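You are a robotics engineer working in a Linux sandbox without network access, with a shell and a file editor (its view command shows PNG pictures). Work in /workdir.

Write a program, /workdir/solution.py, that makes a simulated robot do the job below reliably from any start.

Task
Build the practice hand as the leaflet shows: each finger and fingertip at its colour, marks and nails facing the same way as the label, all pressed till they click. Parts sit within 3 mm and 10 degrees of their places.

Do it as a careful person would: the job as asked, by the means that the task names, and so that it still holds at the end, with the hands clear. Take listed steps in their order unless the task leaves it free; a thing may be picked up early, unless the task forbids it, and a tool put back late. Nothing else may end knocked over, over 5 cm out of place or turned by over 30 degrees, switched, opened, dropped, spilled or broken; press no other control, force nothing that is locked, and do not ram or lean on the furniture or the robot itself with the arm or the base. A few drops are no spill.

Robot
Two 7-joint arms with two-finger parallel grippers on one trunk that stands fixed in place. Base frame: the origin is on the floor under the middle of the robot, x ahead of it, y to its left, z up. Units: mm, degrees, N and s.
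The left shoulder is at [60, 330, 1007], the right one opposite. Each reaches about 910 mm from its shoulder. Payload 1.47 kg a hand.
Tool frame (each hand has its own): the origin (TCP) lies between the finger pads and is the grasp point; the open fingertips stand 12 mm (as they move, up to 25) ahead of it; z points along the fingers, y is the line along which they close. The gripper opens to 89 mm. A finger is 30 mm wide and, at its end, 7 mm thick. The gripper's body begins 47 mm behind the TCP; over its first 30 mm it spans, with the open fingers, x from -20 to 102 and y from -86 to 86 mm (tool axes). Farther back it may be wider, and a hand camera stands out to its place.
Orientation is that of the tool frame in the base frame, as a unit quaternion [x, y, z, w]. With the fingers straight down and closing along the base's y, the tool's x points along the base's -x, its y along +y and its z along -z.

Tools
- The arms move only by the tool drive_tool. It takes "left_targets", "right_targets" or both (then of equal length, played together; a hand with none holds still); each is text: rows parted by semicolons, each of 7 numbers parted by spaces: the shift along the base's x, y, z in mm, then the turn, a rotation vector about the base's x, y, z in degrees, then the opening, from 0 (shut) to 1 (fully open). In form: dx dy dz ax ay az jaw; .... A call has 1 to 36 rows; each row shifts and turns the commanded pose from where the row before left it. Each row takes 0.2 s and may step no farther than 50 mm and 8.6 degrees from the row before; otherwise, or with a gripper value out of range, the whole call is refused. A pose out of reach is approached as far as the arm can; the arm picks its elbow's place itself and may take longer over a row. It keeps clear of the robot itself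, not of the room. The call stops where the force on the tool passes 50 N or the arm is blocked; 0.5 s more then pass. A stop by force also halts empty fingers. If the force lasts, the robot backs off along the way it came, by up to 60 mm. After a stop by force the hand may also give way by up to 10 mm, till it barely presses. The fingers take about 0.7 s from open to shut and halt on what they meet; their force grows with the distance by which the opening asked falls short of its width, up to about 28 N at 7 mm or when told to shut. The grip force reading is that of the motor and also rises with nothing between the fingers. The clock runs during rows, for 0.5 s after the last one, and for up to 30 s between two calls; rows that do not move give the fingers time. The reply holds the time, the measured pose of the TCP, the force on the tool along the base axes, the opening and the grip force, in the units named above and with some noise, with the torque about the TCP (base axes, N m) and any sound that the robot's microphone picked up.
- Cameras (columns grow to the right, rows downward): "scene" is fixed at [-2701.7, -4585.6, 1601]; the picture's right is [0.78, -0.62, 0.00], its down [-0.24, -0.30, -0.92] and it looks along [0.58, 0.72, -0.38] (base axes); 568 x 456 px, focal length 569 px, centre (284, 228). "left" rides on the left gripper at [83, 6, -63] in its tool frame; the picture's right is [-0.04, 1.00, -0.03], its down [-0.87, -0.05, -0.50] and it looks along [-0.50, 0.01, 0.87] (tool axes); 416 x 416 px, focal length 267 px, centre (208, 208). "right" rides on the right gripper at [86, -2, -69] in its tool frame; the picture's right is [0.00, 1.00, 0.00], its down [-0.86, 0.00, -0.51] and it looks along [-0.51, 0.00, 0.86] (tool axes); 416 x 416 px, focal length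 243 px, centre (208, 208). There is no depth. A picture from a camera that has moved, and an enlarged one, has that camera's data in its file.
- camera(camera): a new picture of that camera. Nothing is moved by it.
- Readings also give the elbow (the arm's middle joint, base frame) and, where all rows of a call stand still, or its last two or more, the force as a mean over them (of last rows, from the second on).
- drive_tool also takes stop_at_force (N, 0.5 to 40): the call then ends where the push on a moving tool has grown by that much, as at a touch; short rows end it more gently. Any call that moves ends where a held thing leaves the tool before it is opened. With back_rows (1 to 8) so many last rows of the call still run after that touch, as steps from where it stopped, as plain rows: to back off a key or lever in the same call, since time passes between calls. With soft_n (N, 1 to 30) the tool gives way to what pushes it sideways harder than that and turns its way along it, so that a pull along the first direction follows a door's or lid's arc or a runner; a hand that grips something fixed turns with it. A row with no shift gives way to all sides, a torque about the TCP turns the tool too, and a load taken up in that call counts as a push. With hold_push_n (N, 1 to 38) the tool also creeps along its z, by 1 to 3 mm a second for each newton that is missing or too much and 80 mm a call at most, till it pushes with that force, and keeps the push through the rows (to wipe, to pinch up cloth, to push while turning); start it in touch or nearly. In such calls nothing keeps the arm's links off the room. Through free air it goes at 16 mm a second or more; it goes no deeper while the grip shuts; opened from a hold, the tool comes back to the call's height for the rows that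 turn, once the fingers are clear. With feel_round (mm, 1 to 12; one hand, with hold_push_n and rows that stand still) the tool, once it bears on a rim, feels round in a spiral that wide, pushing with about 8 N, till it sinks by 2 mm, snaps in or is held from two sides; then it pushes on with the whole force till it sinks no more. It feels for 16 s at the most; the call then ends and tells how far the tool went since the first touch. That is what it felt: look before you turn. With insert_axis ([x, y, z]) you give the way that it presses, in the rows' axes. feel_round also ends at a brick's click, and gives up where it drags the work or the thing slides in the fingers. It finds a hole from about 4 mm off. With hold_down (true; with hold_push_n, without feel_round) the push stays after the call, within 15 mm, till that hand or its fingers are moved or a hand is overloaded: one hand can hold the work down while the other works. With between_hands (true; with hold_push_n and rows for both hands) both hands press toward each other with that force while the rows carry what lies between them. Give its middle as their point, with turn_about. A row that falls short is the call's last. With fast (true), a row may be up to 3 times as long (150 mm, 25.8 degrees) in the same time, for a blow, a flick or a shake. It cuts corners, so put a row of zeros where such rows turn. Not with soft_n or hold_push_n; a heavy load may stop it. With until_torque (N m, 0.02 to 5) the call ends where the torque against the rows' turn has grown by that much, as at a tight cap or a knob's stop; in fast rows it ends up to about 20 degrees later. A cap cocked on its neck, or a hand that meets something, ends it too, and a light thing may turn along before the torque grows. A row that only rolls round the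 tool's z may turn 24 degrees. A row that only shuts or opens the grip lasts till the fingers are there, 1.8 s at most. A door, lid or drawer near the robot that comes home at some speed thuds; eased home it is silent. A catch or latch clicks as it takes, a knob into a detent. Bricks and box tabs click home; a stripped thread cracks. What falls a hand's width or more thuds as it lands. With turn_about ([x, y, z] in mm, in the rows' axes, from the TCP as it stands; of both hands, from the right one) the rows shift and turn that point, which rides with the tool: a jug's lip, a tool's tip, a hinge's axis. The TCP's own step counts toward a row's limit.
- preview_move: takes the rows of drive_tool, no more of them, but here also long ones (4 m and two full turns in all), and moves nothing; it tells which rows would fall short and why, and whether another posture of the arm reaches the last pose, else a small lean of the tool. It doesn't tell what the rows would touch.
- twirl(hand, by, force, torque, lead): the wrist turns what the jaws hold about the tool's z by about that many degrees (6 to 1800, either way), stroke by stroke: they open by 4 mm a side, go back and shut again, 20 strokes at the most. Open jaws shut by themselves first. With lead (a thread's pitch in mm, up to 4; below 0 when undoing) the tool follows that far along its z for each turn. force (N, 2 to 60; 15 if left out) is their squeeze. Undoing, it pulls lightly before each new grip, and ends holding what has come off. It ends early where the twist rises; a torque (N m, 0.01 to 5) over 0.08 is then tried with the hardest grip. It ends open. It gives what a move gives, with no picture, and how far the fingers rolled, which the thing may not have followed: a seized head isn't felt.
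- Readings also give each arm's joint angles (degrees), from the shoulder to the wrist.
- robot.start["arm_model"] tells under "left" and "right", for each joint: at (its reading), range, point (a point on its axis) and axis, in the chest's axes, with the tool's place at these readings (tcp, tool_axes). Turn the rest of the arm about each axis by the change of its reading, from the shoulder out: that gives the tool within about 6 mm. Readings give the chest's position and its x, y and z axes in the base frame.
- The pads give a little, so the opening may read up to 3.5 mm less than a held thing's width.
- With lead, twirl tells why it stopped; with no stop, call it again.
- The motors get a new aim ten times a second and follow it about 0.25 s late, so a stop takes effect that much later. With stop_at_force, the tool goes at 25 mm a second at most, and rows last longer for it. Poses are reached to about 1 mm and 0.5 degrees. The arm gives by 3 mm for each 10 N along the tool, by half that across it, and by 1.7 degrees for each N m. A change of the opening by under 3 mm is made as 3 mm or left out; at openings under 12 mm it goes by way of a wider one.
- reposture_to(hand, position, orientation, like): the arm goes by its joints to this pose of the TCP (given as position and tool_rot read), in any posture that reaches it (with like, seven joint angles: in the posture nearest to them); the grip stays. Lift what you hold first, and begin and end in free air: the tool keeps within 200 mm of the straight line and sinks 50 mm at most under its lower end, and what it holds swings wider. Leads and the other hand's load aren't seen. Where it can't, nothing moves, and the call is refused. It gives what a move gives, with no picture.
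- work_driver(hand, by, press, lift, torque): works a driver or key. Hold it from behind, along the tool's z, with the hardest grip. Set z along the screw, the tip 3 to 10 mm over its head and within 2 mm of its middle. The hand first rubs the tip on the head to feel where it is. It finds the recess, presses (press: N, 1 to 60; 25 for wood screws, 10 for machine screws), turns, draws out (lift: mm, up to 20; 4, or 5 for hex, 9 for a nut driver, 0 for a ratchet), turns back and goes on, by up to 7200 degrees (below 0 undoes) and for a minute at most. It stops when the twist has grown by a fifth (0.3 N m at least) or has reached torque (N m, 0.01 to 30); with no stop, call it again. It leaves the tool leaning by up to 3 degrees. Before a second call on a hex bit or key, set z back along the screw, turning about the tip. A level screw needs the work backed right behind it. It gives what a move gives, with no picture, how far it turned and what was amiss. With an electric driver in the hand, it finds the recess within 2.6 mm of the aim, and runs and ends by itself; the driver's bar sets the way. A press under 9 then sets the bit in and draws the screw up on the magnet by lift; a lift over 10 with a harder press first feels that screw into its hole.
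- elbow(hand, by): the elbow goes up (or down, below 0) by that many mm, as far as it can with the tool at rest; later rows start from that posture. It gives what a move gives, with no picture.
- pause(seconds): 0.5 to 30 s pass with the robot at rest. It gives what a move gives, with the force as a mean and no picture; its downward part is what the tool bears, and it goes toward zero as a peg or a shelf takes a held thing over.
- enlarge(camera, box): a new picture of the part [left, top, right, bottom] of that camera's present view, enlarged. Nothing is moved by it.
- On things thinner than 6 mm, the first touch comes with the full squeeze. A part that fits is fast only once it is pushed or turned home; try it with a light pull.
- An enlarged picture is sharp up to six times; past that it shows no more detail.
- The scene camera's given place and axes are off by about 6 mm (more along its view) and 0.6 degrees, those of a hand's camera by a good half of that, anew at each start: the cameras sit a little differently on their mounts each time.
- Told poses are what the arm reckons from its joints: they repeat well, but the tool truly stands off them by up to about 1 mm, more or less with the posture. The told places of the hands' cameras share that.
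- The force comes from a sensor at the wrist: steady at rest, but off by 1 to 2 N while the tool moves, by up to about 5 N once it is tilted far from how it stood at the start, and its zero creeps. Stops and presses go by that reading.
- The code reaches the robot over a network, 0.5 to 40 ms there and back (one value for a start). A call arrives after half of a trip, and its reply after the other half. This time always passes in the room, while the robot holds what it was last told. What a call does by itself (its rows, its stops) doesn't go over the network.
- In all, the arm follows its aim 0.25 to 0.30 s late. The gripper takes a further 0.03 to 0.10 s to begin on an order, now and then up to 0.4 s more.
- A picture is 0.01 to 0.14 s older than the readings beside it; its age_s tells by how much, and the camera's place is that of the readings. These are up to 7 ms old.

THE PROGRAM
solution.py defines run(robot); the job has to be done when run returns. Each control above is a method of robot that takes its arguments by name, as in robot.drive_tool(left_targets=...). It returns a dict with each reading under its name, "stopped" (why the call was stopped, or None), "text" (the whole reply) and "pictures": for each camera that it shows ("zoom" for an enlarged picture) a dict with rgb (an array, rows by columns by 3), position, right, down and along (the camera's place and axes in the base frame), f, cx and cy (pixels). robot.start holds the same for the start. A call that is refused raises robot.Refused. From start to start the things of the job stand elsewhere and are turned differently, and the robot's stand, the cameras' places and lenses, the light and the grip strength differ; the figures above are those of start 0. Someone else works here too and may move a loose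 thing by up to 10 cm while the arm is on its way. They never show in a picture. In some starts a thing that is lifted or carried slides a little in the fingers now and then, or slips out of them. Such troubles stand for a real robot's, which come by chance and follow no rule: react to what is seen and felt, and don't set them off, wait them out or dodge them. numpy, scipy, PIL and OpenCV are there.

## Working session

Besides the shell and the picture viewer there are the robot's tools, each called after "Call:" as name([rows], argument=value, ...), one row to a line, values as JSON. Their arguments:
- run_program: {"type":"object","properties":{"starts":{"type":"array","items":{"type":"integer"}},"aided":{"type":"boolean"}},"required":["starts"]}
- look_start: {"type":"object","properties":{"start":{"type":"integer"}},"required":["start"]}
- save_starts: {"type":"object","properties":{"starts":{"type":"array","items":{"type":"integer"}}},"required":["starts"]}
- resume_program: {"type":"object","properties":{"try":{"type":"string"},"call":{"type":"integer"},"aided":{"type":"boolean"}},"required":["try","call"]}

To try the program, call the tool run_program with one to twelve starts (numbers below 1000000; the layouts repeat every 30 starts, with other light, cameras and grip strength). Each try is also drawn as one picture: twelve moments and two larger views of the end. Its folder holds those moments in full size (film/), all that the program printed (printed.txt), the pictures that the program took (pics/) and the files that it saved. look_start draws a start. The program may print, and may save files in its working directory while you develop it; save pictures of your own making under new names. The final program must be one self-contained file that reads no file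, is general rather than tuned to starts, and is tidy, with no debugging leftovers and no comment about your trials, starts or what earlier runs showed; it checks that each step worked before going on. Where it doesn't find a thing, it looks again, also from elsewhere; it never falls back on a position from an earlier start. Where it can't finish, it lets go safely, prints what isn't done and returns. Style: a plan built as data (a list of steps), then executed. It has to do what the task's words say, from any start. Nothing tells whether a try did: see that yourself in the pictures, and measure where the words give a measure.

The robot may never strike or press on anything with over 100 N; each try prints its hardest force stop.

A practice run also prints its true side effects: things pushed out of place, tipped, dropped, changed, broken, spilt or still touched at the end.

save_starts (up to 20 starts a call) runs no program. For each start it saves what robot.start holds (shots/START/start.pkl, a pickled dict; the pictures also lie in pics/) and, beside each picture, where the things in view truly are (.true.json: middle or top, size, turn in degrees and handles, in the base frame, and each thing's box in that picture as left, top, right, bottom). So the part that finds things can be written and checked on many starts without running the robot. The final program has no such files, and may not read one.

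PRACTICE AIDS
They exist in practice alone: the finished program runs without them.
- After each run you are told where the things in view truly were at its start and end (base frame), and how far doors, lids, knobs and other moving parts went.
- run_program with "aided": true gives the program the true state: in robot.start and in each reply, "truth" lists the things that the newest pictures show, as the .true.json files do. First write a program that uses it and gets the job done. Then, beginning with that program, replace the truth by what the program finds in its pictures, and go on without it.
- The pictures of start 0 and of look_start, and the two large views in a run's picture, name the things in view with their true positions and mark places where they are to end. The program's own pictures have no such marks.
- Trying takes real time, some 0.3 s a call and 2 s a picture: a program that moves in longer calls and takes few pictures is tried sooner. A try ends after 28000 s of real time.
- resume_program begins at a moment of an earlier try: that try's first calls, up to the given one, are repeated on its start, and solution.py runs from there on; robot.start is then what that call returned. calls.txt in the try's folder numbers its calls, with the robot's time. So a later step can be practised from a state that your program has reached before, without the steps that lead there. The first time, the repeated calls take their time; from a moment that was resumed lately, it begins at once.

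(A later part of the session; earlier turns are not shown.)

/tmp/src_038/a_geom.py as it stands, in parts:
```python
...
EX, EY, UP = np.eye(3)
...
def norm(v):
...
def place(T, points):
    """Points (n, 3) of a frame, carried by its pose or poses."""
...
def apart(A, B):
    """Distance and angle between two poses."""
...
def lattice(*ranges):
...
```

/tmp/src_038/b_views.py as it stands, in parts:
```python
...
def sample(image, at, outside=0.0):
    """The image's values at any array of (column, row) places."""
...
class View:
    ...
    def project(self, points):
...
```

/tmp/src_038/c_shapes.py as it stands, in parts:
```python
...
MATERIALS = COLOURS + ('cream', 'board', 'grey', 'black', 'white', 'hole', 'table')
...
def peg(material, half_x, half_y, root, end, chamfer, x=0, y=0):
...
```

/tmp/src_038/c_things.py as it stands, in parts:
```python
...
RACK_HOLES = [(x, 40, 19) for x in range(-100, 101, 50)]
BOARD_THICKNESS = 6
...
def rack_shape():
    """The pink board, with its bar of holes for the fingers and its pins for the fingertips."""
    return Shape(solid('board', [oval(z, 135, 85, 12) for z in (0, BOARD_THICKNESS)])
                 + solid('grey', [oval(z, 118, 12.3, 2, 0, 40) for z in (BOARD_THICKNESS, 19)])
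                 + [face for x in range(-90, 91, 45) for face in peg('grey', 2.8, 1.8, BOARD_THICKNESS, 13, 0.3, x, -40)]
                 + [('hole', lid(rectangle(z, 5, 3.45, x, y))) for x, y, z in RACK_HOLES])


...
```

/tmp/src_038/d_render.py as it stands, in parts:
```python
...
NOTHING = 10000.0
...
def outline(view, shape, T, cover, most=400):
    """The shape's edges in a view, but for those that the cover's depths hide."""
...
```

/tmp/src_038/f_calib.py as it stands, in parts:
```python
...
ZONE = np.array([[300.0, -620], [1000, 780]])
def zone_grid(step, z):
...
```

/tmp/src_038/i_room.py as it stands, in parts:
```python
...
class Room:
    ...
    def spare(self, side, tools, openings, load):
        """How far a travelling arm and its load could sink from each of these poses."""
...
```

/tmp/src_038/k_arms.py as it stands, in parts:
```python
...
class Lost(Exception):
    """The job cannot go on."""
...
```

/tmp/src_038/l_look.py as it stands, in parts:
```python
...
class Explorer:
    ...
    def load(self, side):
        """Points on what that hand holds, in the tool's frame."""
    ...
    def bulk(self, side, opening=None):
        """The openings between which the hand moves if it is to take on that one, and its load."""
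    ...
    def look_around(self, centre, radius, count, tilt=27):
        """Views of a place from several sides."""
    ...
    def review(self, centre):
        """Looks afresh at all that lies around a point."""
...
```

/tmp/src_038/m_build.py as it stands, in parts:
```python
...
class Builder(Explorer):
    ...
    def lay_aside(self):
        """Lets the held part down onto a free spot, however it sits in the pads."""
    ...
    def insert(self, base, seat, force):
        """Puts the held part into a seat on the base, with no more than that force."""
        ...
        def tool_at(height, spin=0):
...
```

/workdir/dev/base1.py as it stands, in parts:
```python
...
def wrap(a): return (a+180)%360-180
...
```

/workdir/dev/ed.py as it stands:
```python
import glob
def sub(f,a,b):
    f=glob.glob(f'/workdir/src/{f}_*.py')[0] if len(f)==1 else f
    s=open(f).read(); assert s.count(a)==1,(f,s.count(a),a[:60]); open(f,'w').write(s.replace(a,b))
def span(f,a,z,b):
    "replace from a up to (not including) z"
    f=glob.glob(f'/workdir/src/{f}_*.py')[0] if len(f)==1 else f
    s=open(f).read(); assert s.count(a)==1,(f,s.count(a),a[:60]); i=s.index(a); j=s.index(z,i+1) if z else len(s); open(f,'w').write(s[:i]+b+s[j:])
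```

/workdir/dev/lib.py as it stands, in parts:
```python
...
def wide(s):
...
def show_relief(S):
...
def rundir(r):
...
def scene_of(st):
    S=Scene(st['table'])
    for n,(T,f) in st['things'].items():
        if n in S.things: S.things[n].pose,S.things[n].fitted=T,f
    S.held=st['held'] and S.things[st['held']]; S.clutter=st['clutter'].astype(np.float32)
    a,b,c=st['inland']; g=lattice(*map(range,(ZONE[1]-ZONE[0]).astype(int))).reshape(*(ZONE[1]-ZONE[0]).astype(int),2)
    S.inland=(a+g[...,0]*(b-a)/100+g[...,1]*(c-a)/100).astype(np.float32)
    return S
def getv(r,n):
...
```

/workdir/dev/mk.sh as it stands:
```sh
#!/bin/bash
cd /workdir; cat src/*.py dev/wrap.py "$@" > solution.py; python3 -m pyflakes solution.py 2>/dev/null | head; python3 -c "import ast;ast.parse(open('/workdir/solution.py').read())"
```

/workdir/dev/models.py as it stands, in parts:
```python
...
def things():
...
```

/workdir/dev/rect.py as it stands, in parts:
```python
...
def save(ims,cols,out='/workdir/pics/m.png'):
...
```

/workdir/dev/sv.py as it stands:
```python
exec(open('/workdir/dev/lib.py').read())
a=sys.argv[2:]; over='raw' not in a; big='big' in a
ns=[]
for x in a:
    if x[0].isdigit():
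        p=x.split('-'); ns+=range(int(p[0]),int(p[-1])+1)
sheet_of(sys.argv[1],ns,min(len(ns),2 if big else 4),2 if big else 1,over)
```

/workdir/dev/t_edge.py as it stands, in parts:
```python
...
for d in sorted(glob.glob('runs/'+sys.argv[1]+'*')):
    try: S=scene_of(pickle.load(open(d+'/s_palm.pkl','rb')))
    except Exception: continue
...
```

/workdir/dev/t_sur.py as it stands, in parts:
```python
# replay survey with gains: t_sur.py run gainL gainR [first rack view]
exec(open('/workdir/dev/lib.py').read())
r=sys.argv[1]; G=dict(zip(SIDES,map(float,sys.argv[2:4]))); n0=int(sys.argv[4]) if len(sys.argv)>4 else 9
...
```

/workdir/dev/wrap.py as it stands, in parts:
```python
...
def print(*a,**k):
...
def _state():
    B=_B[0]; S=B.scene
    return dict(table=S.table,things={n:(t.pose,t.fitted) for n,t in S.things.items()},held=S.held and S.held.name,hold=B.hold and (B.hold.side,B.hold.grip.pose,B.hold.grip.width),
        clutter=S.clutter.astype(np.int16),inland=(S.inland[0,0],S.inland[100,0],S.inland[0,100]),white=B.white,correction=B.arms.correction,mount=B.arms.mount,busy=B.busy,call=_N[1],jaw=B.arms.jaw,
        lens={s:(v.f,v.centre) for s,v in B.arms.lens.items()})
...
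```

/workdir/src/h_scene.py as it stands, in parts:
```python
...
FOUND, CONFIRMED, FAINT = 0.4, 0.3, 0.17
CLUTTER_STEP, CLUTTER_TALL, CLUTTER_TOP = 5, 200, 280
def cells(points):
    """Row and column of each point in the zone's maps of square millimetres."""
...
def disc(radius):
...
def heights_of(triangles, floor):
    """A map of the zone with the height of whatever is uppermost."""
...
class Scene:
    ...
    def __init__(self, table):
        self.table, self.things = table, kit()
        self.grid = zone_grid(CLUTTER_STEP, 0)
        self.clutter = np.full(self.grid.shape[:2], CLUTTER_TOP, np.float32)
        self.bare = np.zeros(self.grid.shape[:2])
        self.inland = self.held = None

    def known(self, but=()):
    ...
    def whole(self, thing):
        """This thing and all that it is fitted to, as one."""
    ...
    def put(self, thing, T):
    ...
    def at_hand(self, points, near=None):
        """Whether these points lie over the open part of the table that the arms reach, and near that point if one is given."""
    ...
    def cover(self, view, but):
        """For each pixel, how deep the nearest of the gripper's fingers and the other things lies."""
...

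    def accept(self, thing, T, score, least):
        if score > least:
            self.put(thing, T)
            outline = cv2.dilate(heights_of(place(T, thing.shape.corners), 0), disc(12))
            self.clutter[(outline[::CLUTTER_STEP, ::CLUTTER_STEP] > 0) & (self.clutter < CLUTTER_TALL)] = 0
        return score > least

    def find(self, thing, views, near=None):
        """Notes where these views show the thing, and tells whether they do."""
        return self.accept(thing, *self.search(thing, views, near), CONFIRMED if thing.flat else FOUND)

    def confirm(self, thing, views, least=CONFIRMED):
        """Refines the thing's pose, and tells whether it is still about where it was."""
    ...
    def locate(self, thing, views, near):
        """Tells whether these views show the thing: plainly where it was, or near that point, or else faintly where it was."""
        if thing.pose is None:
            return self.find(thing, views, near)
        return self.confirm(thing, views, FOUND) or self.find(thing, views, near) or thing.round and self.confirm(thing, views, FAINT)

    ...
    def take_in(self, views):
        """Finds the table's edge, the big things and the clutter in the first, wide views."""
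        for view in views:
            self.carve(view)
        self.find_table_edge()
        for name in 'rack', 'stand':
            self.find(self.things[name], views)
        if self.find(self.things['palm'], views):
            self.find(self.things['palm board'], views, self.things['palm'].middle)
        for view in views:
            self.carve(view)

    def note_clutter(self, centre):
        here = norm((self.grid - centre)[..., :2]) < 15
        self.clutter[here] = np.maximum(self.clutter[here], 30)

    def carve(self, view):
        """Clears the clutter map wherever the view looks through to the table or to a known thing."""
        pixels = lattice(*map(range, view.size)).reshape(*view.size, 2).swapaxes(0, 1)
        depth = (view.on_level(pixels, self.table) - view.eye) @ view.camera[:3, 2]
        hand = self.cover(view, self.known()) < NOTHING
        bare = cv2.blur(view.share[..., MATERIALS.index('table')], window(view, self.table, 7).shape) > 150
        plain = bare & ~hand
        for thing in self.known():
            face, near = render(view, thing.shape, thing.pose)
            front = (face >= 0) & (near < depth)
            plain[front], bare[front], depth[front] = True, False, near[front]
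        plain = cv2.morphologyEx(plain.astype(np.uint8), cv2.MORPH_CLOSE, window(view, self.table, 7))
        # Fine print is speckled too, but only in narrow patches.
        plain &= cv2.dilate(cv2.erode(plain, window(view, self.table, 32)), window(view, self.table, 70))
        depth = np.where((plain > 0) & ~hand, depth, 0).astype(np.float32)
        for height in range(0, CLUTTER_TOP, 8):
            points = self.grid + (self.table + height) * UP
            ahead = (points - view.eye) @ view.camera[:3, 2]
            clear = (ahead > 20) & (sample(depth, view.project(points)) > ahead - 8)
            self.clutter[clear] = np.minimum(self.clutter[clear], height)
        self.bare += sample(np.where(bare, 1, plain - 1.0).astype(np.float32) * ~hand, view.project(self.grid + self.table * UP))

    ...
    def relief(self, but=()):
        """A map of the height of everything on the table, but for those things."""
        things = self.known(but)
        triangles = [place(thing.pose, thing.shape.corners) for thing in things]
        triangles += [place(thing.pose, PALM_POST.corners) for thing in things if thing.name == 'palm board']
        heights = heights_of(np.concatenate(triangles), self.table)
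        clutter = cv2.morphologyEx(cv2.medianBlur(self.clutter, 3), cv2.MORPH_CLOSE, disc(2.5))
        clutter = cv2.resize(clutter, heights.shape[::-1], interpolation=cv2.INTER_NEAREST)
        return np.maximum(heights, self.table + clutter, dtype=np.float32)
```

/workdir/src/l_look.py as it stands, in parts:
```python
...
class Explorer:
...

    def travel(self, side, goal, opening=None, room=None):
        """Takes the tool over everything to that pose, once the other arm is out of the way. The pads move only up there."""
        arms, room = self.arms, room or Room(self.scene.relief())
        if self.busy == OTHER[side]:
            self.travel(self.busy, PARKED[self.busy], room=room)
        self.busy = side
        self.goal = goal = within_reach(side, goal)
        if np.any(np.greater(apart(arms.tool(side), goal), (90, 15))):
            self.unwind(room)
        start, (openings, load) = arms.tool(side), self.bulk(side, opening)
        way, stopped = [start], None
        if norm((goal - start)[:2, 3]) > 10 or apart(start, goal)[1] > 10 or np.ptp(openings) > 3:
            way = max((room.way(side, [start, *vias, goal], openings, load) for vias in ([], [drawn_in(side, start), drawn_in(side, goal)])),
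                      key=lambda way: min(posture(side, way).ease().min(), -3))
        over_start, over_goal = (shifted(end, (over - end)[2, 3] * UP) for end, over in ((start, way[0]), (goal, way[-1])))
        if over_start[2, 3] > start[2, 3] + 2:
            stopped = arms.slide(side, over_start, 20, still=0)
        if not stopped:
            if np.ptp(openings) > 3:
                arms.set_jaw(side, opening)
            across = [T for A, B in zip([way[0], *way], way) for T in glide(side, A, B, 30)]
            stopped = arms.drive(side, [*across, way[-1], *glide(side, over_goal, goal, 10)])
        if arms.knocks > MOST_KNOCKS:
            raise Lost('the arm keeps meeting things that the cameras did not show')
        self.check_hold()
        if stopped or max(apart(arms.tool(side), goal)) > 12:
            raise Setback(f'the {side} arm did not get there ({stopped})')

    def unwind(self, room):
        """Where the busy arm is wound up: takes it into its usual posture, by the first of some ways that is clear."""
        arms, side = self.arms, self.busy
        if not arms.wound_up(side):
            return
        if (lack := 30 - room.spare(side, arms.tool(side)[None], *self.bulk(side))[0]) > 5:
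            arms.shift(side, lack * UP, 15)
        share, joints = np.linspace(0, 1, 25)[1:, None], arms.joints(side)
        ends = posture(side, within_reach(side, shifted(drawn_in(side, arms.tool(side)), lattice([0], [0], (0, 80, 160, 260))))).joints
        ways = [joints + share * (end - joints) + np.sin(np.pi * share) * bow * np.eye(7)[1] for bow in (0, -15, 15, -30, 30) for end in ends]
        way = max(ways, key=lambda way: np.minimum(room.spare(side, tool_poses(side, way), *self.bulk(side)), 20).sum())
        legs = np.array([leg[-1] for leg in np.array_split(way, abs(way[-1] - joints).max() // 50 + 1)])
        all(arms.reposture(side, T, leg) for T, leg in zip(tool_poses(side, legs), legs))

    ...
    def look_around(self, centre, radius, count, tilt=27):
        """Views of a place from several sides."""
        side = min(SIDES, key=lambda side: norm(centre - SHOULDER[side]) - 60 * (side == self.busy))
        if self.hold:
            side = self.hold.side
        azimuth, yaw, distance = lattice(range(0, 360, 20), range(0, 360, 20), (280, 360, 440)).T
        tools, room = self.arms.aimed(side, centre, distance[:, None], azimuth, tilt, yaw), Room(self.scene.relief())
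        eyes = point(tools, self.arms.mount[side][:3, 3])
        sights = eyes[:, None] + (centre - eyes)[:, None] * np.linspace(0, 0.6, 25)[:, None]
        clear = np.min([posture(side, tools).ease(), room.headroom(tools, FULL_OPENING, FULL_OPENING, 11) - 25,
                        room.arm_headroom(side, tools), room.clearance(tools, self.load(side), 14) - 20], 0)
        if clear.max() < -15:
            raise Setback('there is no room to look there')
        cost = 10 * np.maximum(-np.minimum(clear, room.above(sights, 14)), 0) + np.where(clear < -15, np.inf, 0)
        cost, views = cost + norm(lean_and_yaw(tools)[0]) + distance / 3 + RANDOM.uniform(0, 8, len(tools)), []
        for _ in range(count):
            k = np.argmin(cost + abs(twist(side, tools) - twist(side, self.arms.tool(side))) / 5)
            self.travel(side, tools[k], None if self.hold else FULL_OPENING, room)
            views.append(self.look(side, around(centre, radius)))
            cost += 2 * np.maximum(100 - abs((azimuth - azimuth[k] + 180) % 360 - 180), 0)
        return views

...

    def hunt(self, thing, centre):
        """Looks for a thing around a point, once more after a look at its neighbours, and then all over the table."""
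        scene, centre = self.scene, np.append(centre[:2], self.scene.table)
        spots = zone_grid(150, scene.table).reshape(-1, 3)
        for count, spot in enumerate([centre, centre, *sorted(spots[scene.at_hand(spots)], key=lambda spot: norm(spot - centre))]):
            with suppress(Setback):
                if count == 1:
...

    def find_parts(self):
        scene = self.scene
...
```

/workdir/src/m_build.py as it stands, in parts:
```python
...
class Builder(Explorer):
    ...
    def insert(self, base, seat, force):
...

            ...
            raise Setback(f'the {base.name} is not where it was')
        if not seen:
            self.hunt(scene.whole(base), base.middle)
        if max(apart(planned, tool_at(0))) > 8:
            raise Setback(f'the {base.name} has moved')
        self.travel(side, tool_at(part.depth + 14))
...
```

View /workdir/pics/m.png

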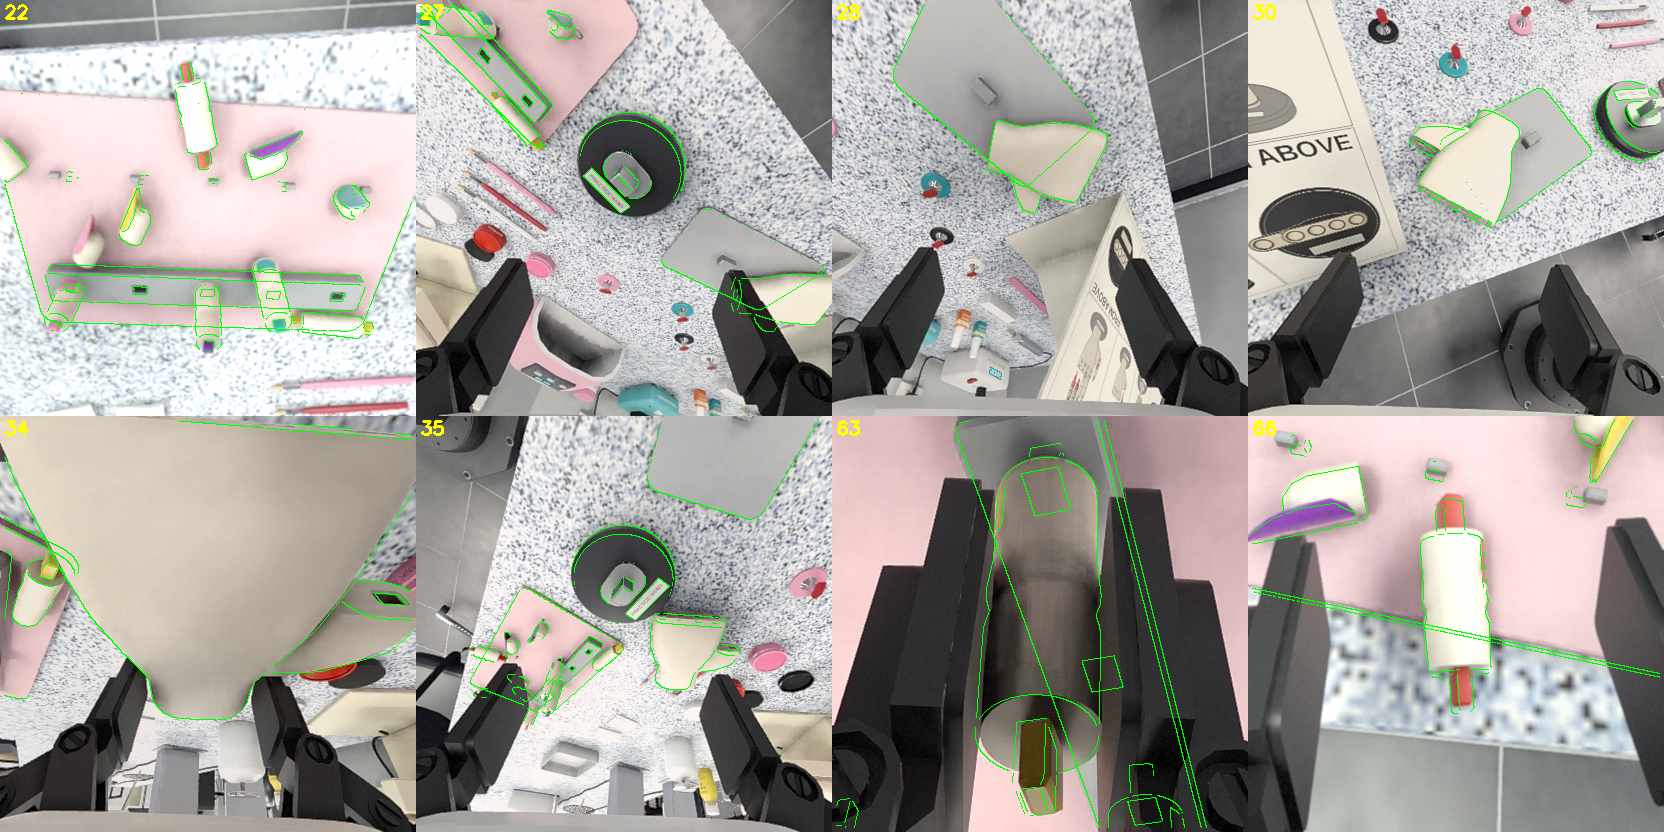

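```bash
cd /workdir; export OMP_NUM_THREADS=1; grep -n "ZONE\b.*=" -A6 src/*.py | head -30; cat > dev/t_lit.py <<'E'
exec(open('/workdir/dev/lib.py').read())
import PIL.Image
out=[]
for r in sys.argv[1:]:
    G=zone_grid(2,0); A=np.zeros(G.shape[:2]+(3,)); N=np.zeros(G.shape[:2]); Tb=N.copy(); L=N.copy()
    for n in range(1,15):
        v,S=getv(r,n); at=v.project(G+(S.table+5)*UP)
        w=sample((S.cover(v,S.known())>=NOTHING).astype(np.float32),at)*(v.f/norm(G+S.table*UP-v.eye))**2*((G+S.table*UP-v.eye)@v.camera[:3,2]>20)
        A+=sample(v.rgb/v.st['white'][v.side],at)*w[...,None]; N+=w; Tb+=w*sample(v.share[...,MATERIALS.index('table')].copy(),at)
    A/=N[...,None]+1e-6; Tb/=N+1e-6
    f=lambda im: im.clip(0,255).astype(np.uint8)[::-1,::-1][:260,80:620]
    out.append(np.hstack([f(A*170),f(np.dstack([Tb]*3)),show_relief(S)[:260,80:620]]))
PIL.Image.fromarray(np.vstack(out)).save('pics/m.png')
E
python3 dev/t_lit.py 038_start96 038_start70 038_start72 038_start77 038_start93
```

```text
src/f_calib.py:5:ZONE = np.array([[300.0, -620], [1000, 780]])
src/f_calib.py-6-
src/f_calib.py-7-
src/f_calib.py-8-def zone_grid(step, z):
src/f_calib.py-9-    xs, ys = (np.arange(*span, step) for span in ZONE.T)
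src/f_calib.py-10-    return lattice(xs, ys, [z]).reshape(len(xs), len(ys), 3)
src/f_calib.py-11-
--
src/h_scene.py:22:    corners = np.rint(16 * (triangles[..., :2] - ZONE[0])[..., ::-1]).astype(np.int32, order='C')
src/h_scene.py-23-    for k in np.argsort(tops):
src/h_scene.py-24-        cv2.fillConvexPoly(heights, corners[k], max(float(tops[k]), floor), shift=4)
src/h_scene.py-25-    return heights
src/h_scene.py-26-
src/h_scene.py-27-
src/h_scene.py-28-class Scene:
```

View /workdir/pics/m.png

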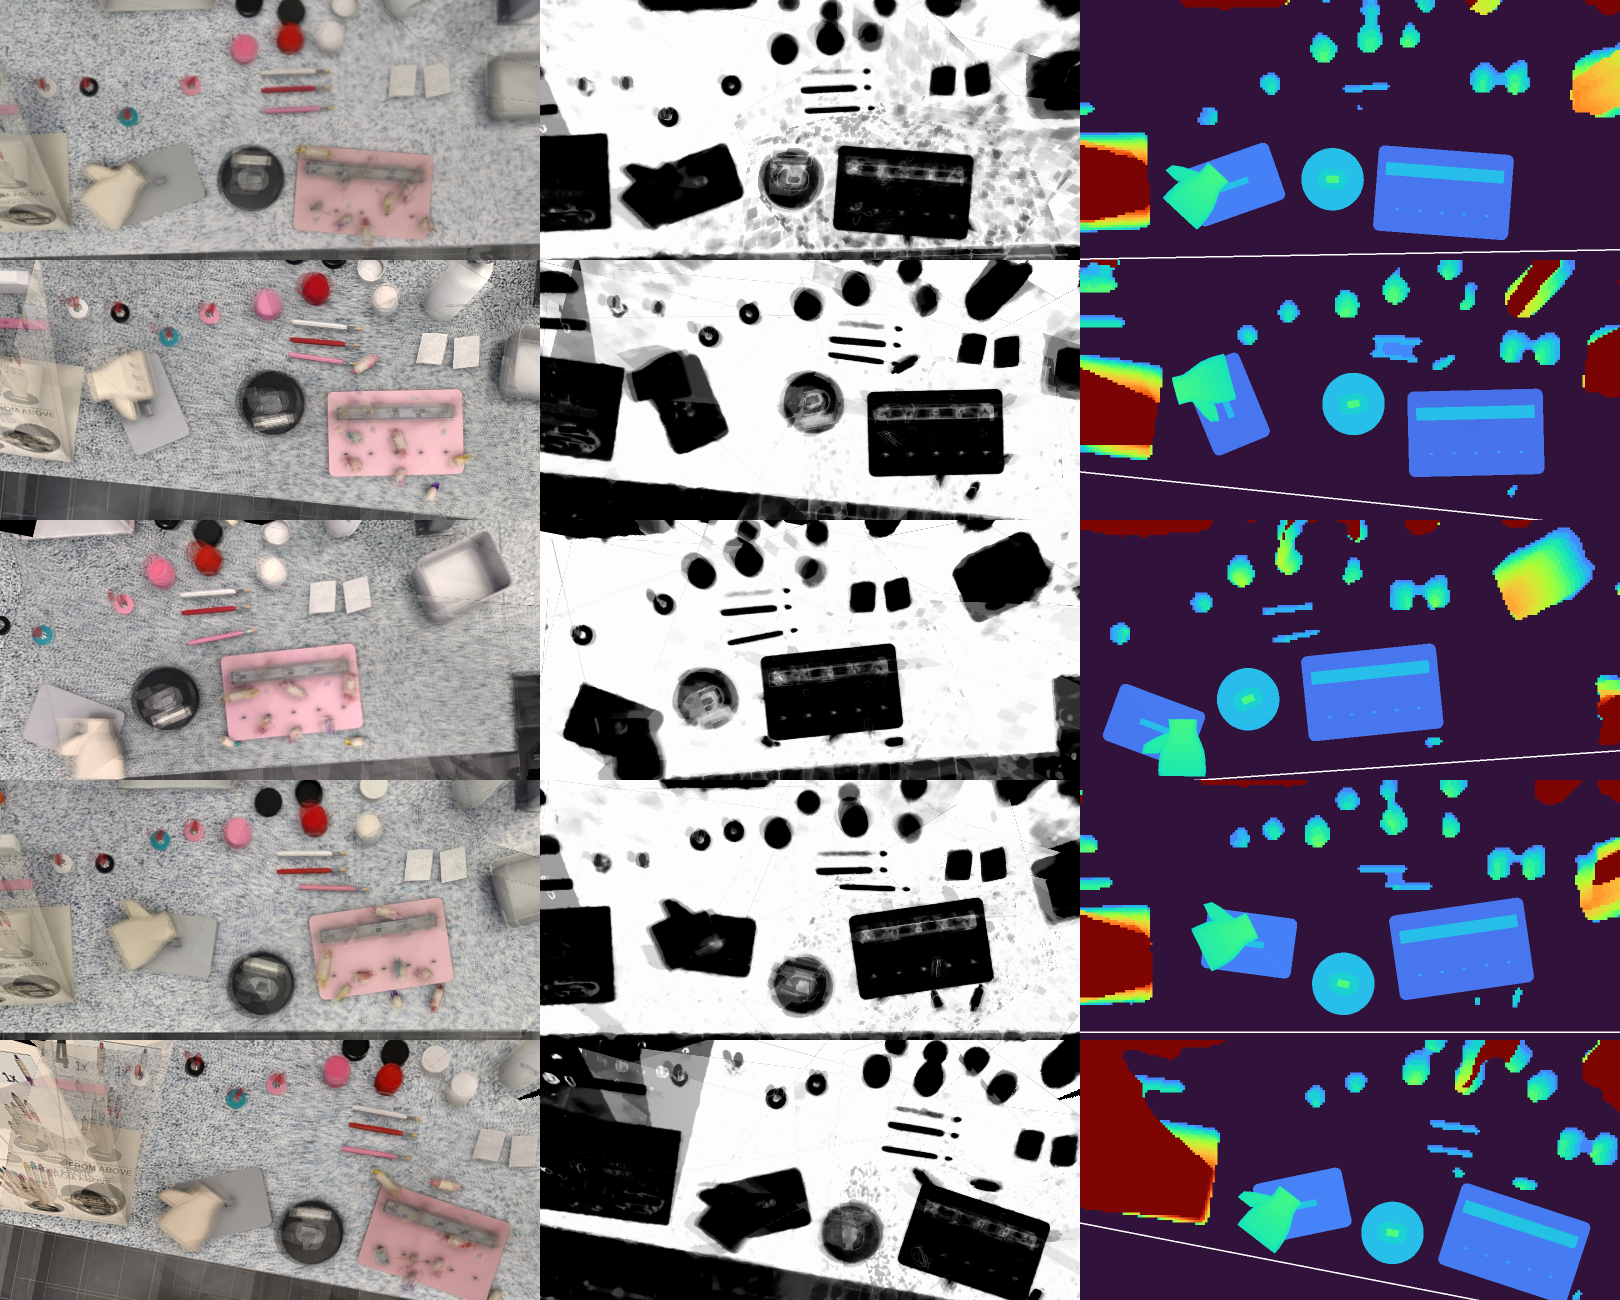

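```bash
cd /workdir; export OMP_NUM_THREADS=1; python3 - <<'E'
import sys; sys.path.insert(0,'dev')
from ed import *
sub('h',"""        self.inland = self.held = None
""","""        self.litter = np.zeros((ZONE[1] - ZONE[0]).astype(int), np.float32)
        self.inland = self.held = None
""")
sub('h',"""            outline = cv2.dilate(heights_of(place(T, thing.shape.corners), 0), disc(12))
            self.clutter[(outline[::CLUTTER_STEP, ::CLUTTER_STEP] > 0) & (self.clutter < CLUTTER_TALL)] = 0
""","""            here = cv2.dilate(heights_of(place(T, thing.shape.corners), 0), disc(12)) > 0
            self.litter[here] = self.clutter[here[::CLUTTER_STEP, ::CLUTTER_STEP] & (self.clutter < CLUTTER_TALL)] = 0
""")
span('h',"""        for view in views:
            self.carve(view)

    def note_clutter""","    def carve",'''        for view in views:
            self.carve(view)
        self.find_litter(views)

    def find_litter(self, views):
        """Notes small things that lie where most views don't show the table, and takes them to be as high as they are wide."""
        points, votes = zone_grid(1, self.table + 5), 0
        for view in views:
            plain = view.share[..., [MATERIALS.index('table'), MATERIALS.index('glare')]].max(-1)
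            votes += sample(np.float32(1 - plain / 90) * (self.cover(view, ()) >= NOTHING), view.project(points))
        litter = cv2.morphologyEx(np.uint8((votes > 1.3) & (self.inland > 10)), cv2.MORPH_OPEN, disc(1.5))
        litter = cv2.morphologyEx(litter, cv2.MORPH_CLOSE, disc(9))
        self.litter = np.minimum(2.5 * cv2.distanceTransform(litter, cv2.DIST_L2, 3), 40)
        for thing in self.known():
            self.sweep(thing)

    def note_litter(self, centre):
        self.litter[norm(zone_grid(1, centre[2]) - centre) < 15] = 30

''')
span('h',"    def accept(","    def find(",'''    def sweep(self, thing):
        """Clears the maps of litter and low clutter where this thing lies."""
        here = cv2.dilate(heights_of(place(thing.pose, thing.shape.corners), 0), disc(12)) > 0
        self.litter[here] = self.clutter[here[::CLUTTER_STEP, ::CLUTTER_STEP] & (self.clutter < CLUTTER_TALL)] = 0

    def accept(self, thing, T, score, least):
        if score > least:
            self.put(thing, T)
            self.sweep(replace(thing, pose=T))
        return score > least

''')
sub('m',"note_clutter","note_litter")
sub('dev/wrap.py',"clutter=S.clutter.astype(np.int16),","clutter=S.clutter.astype(np.int16),litter=cv2.imencode('.png',S.litter.astype(np.uint8))[1],")
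sub('dev/lib.py',"    a,b,c=st['inland']","    if 'litter' in st: S.litter=cv2.imdecode(st['litter'],0).astype(np.float32)\n    a,b,c=st['inland']")
E
cat > dev/t_lit2.py <<'E'
exec(open('/workdir/dev/lib.py').read())
import PIL.Image
out=[];P=[]
for r in sys.argv[1:]:
    V=[getv(r,n)[0] for n in range(1,9)]; S=getv(r,9)[1]; t=time.time(); S.find_litter(V); t=time.time()-t
    S2=scene_of(pickle.load(open(rundir(r)+'/s_palm.pkl','rb')))
    for th in S2.known():
        if th.round or S.things[th.name].pose is None: S.accept(S.things[th.name],th.pose,1,0)
    out.append(show_relief(S)[:260,80:620])
    g=place(S.things['rack'].pose,lattice(np.arange(-135,135,.5),np.arange(-55,-25,.5),[10])).reshape(540,60,3).swapaxes(0,1)
    A=[]
    for n in range(9,15):
        v=getv(r,n)[0]; a=sample(v.rgb.astype(np.float32),v.project(g),np.nan); A.append(a)
    a=np.nan_to_num(np.nanmedian(A,0)); a[:6,np.arange(-90,91,45)*2+270]=0; a[-6:,np.arange(-100,101,50)*2+270]=(0,0,255); P.append(a.astype(np.uint8))
    out[-1]=np.vstack([out[-1],P[-1]])
print(t)
PIL.Image.fromarray(np.vstack([np.hstack(out[k:k+3]) for k in range(0,len(out),3)])).save('pics/m.png')
E
python3 -W ignore dev/t_lit2.py 038_start{96,70,72,77,93,79,71,73,78,95,98,105}
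```

```text
0.42028260231018066
```

View /workdir/pics/m.png

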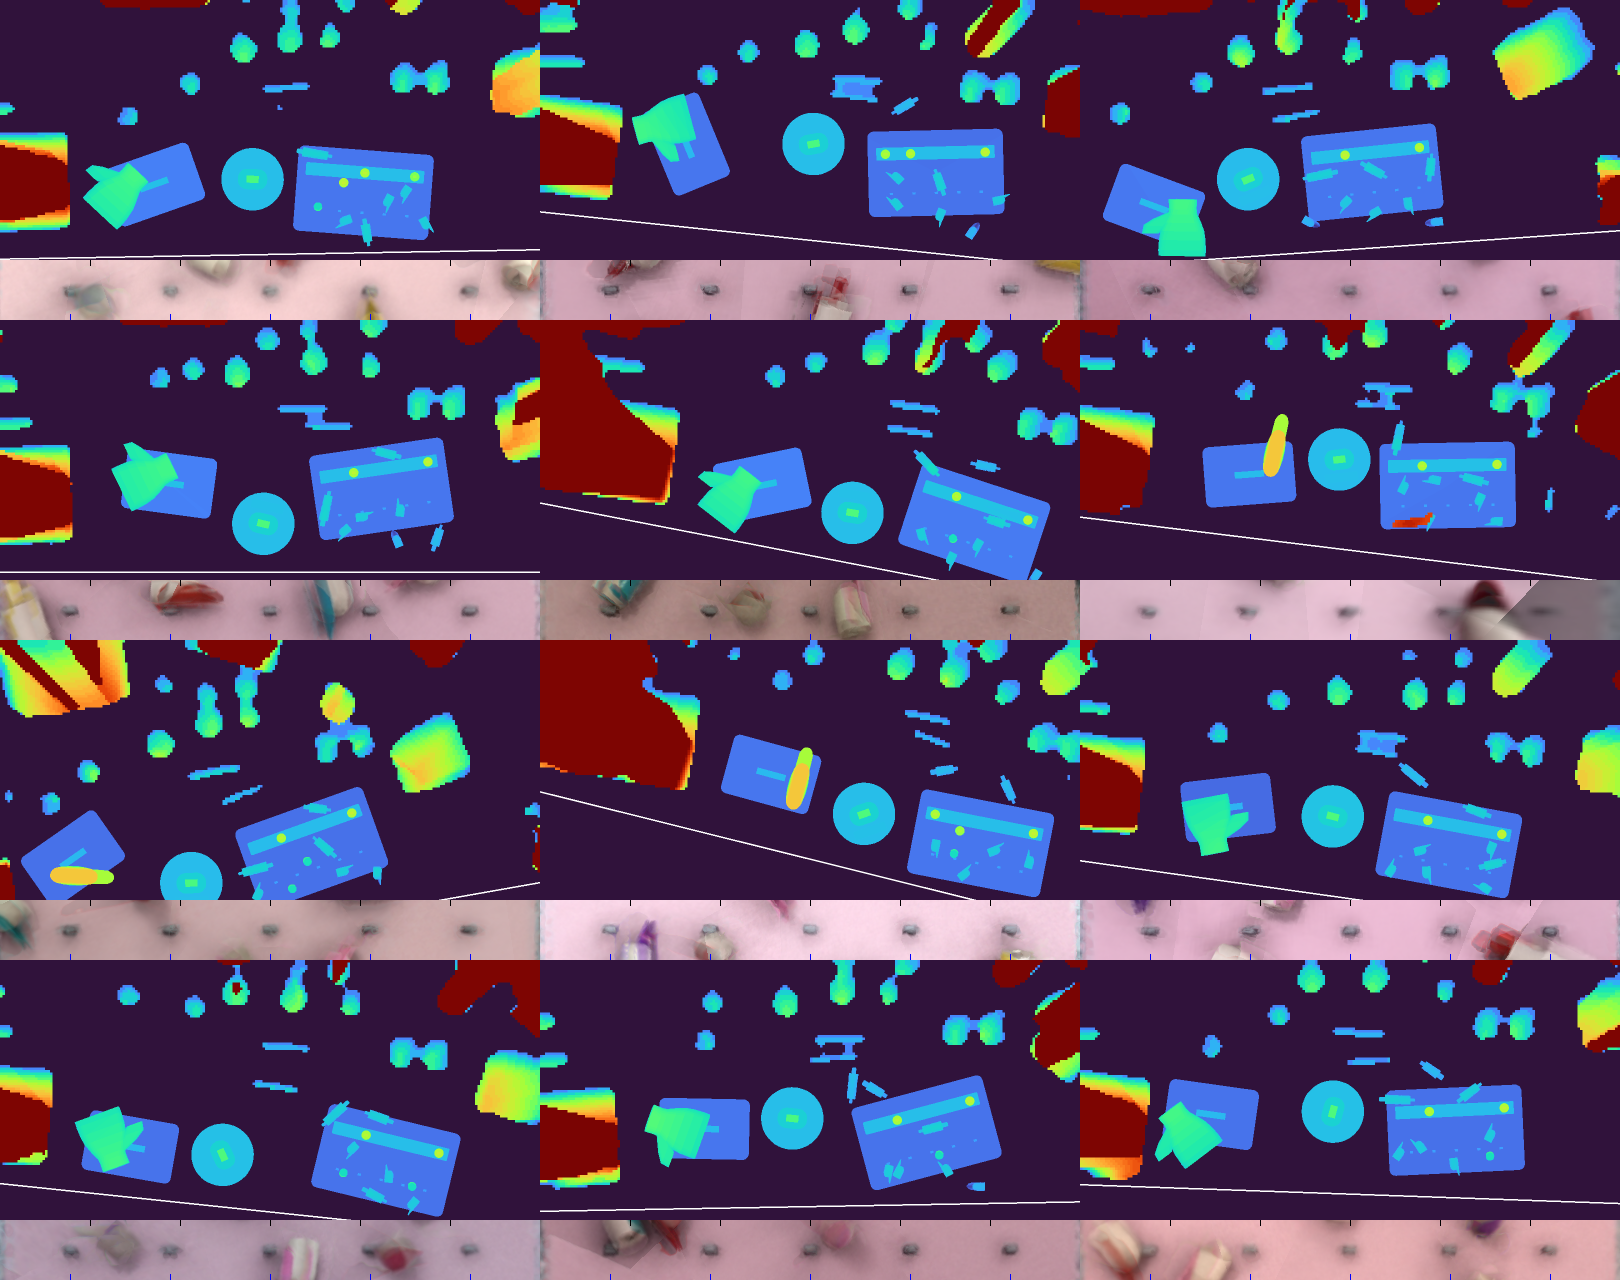

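```bash
cd /workdir; export OMP_NUM_THREADS=1; python3 - <<'E'
import sys; sys.path.insert(0,'dev')
from ed import *
sub('src/c_things.py',"[face for x in range(-90, 91, 45) for face in peg('grey', 2.8, 1.8, BOARD_THICKNESS, 13, 0.3, x, -40)]","[face for x, y, _ in RACK_HOLES for face in peg('grey', 3.2, 1.9, BOARD_THICKNESS, 14, 0.3, x, -y)]")
sub('h',"return np.maximum(heights, self.table + clutter, dtype=np.float32)","return np.maximum(heights, self.table + np.maximum(clutter, self.litter), dtype=np.float32)")
E
python3 -W ignore dev/t_lit2.py 038_start{96,70,72,77,93,79}; cp pics/m.png pics/r.png; python3 dev/sv.py 038_start96 66 22 big
```

```text
0.41254663467407227
```

View /workdir/pics/r.png

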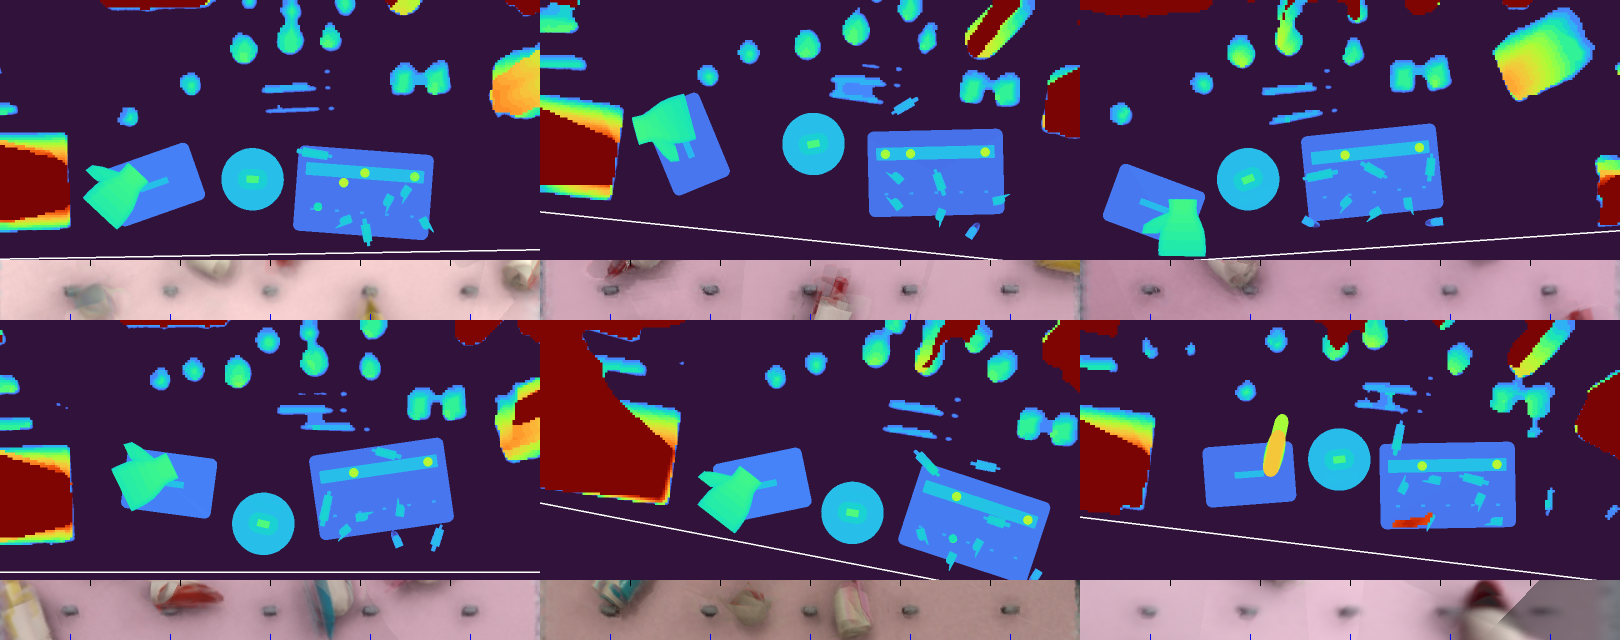

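View /workdir/pics/m.png

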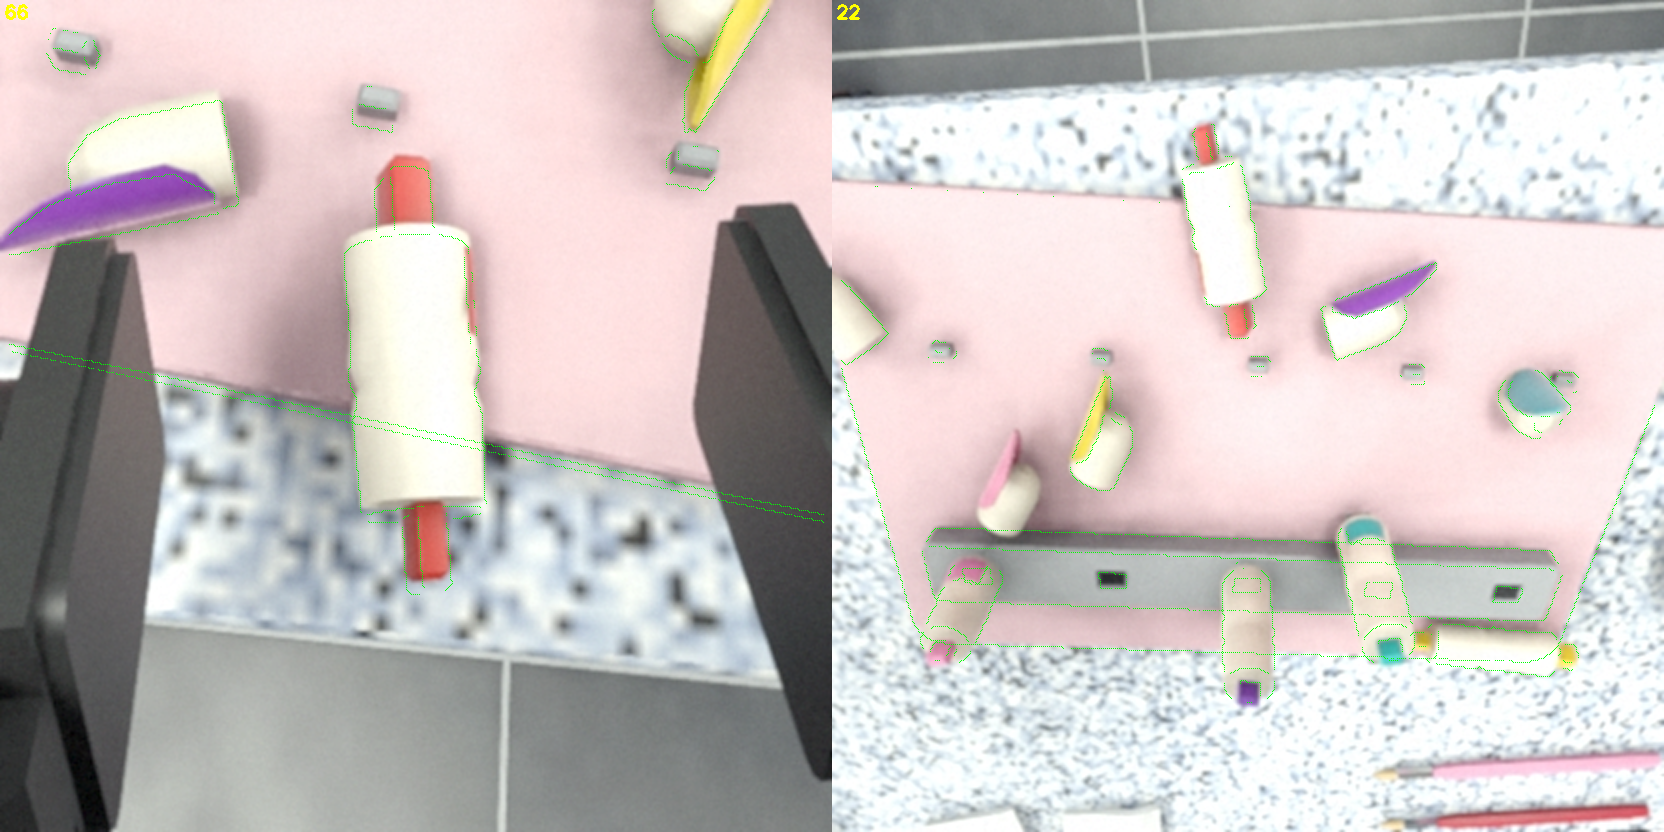

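```bash
cd /workdir; export OMP_NUM_THREADS=1; python3 - <<'E'
import sys; sys.path.insert(0,'dev')
from ed import *
sub('src/c_things.py',"peg('grey', 3.2, 1.9, BOARD_THICKNESS, 14,","peg('grey', 3, 1.8, BOARD_THICKNESS, 13,")
sub('m',"""        if not seen:
            self.hunt(scene.whole(base), base.middle)
        if max(apart(planned, tool_at(0))) > 8:
""","""        if not seen and not self.look_for(scene.whole(base), base.middle):
            self.lay_aside()
            self.hunt(scene.whole(base), base.middle)
        if not self.hold or max(apart(planned, tool_at(0))) > 8:
""")
span('l',"    def hunt(","    def find_parts",'''    def look_for(self, thing, centre):
        spot = np.append(centre[:2], self.scene.table)
        return self.scene.locate(thing, self.look_around(spot, 110 + thing.shape.radius, 3), spot)

    def hunt(self, thing, centre):
        """Looks for a thing around a point, once more after a look at its neighbours, and then all over the table."""
        scene, centre = self.scene, np.append(centre[:2], self.scene.table)
        spots = zone_grid(150, scene.table).reshape(-1, 3)
        for count, spot in enumerate([centre, centre, *sorted(spots[scene.at_hand(spots)], key=lambda spot: norm(spot - centre))]):
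            with suppress(Setback):
                if count == 1:
                    self.review(centre)
                if self.look_for(thing, spot):
                    return
        raise Lost(f'the {thing.name} is nowhere to be seen')

''')
sub('l',"""        cost, views = cost + norm(lean""","""        cost += 5 * self.past_edge(tools)
        cost, views = cost + norm(lean""")
sub('l',"""    def travel(self""",'''    def past_edge(self, tools):
        """How far a held part would be, at each of these poses, beyond where the table catches it if it slips."""
        return bool(self.hold) * np.maximum(40 - self.scene.inland[cells(tools[:, :3, 3])], 0)

    def travel(self''')
sub('l',"""        way = max(ways, key=lambda way: np.minimum(room.spare(side, tool_poses(side, way), *self.bulk(side)), 20).sum())
""","""        merits = [np.minimum(room.spare(side, tools, *self.bulk(side)), 20) - self.past_edge(tools) / 10
                  for tools in (tool_poses(side, way) for way in ways)]
        way = ways[np.sum(merits, 1).argmax()]
""")
sub('h',"""        return self.confirm(thing, views, FOUND) or self.find(thing, views, near) or thing.round and self.confirm(thing, views, FAINT)""",
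"""        least = CONFIRMED if thing.kind in ('stand', 'palm') else FAINT
        return self.confirm(thing, views, FOUND) or self.find(thing, views, near) or self.confirm(thing, views, least)""")
E
grep -n "SETBACK\|PART\|PUSHED" runs/038_start70/log.txt | cut -c1-110;  grep -n "SETBACK\|PART\|PUSHED" runs/038_start77/log.txt | cut -c1-110
```

```text
32:  164 c52  PUSHED stand [-41.3  15.    0. ] [-37.7   4.2   1. ]
38:  196 c67  PUSHED stand [-1.4  7.9  0. ] [-0.9 10.1  0.3]
39:  196 c67 PART palm
104:  399 c164 PART teal finger
117:  440 c180 SETBACK it has shifted in the grip
130:  471 c193 PART yellow finger
150:  528 c216 PART red finger
178:  621 c254 SETBACK the rack has moved
189:  665 c266 SETBACK it would not go in
255:  893 c360 PART pink finger
294: 1004 c407 PART purple finger
361: 1238 c505 PART teal tip
373: 1268 c517 SETBACK the teal tip is no longer in the grip
374: 1270 c518 SETBACK the teal tip is no longer in the grip
388: 1392 c555  PUSHED teal tip [-34.6  20.    0. ] [-29.6  14.9   1.2]
389: 1392 c555 SETBACK there was no room to take it
432: 1535 c611 PART yellow tip
453: 1602 c636 SETBACK the yellow tip is no longer in the grip
454: 1604 c637 SETBACK the yellow tip is no longer in the grip
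480: 1687 c671 SETBACK the yellow tip is no longer in the grip
481: 1688 c672 SETBACK the yellow tip is no longer in the grip
515: 1796 c717 PART red tip
567: 1985 c789 SETBACK it did not click
596: 2065 c825 SETBACK the grip missed it
646: 2246 c905 SETBACK the grip missed it
697: 2415 c973 PART pink tip
727: 2504 c1010 PART purple tip
27:   92 c37 PART palm
79:  313 c120 PART teal finger
101:  372 c145 PART yellow finger
114:  410 c162 SETBACK the pads met something on their way down
127:  449 c180 SETBACK the pads met something on their way down
172:  587 c239 SETBACK the yellow finger is no longer in the grip
173:  588 c240 SETBACK the yellow finger is no longer in the grip
227:  754 c314 PART red finger
263:  859 c361 PART pink finger
271:  892 c376 SETBACK there was no room to take it
278:  957 c391 SETBACK there was no room to take it
285: 1021 c406 SETBACK there was no room to take it
292: 1082 c421 SETBACK there was no room to take it
299: 1143 c436 SETBACK there was no room to take it
306: 1204 c451 SETBACK there was no room to take it
313: 1271 c466 SETBACK there was no room to take it
320: 1331 c481 SETBACK there was no room to take it
327: 1391 c496 SETBACK there was no room to take it
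339: 1514 c525  PUSHED pink finger [-3.5 19.7  0. ] [-3.5 12.2  0.1]
340: 1514 c525 SETBACK there was no room to take it
347: 1552 c540 SETBACK there was no room to take it
396: 1706 c607 PART purple finger
416: 1757 c630 PART teal tip
441: 1837 c661 SETBACK the teal tip is no longer in the grip
442: 1839 c662 SETBACK the teal tip is no longer in the grip
461: 1966 c704  PUSHED stand [22.  38.1  0. ] [1.3 0.6 0.2]
469: 2022 c722  PUSHED stand [22.  38.1  0. ] [ 2.9  3.8 -0.1]
478: 2078 c741  PUSHED stand [20.  34.6  0. ] [1.4 1.7 0.2]
485: 2133 c757  PUSHED stand [20.  34.6  0. ] [2.6 3.3 0.1]
486: 2133 c757 SETBACK there was no room to take it
507: 2199 c784 PART yellow tip
542: 2306 c828 PART red tip
596: 2482 c898 PART pink tip
647: 2648 c965 PART purple tip
```

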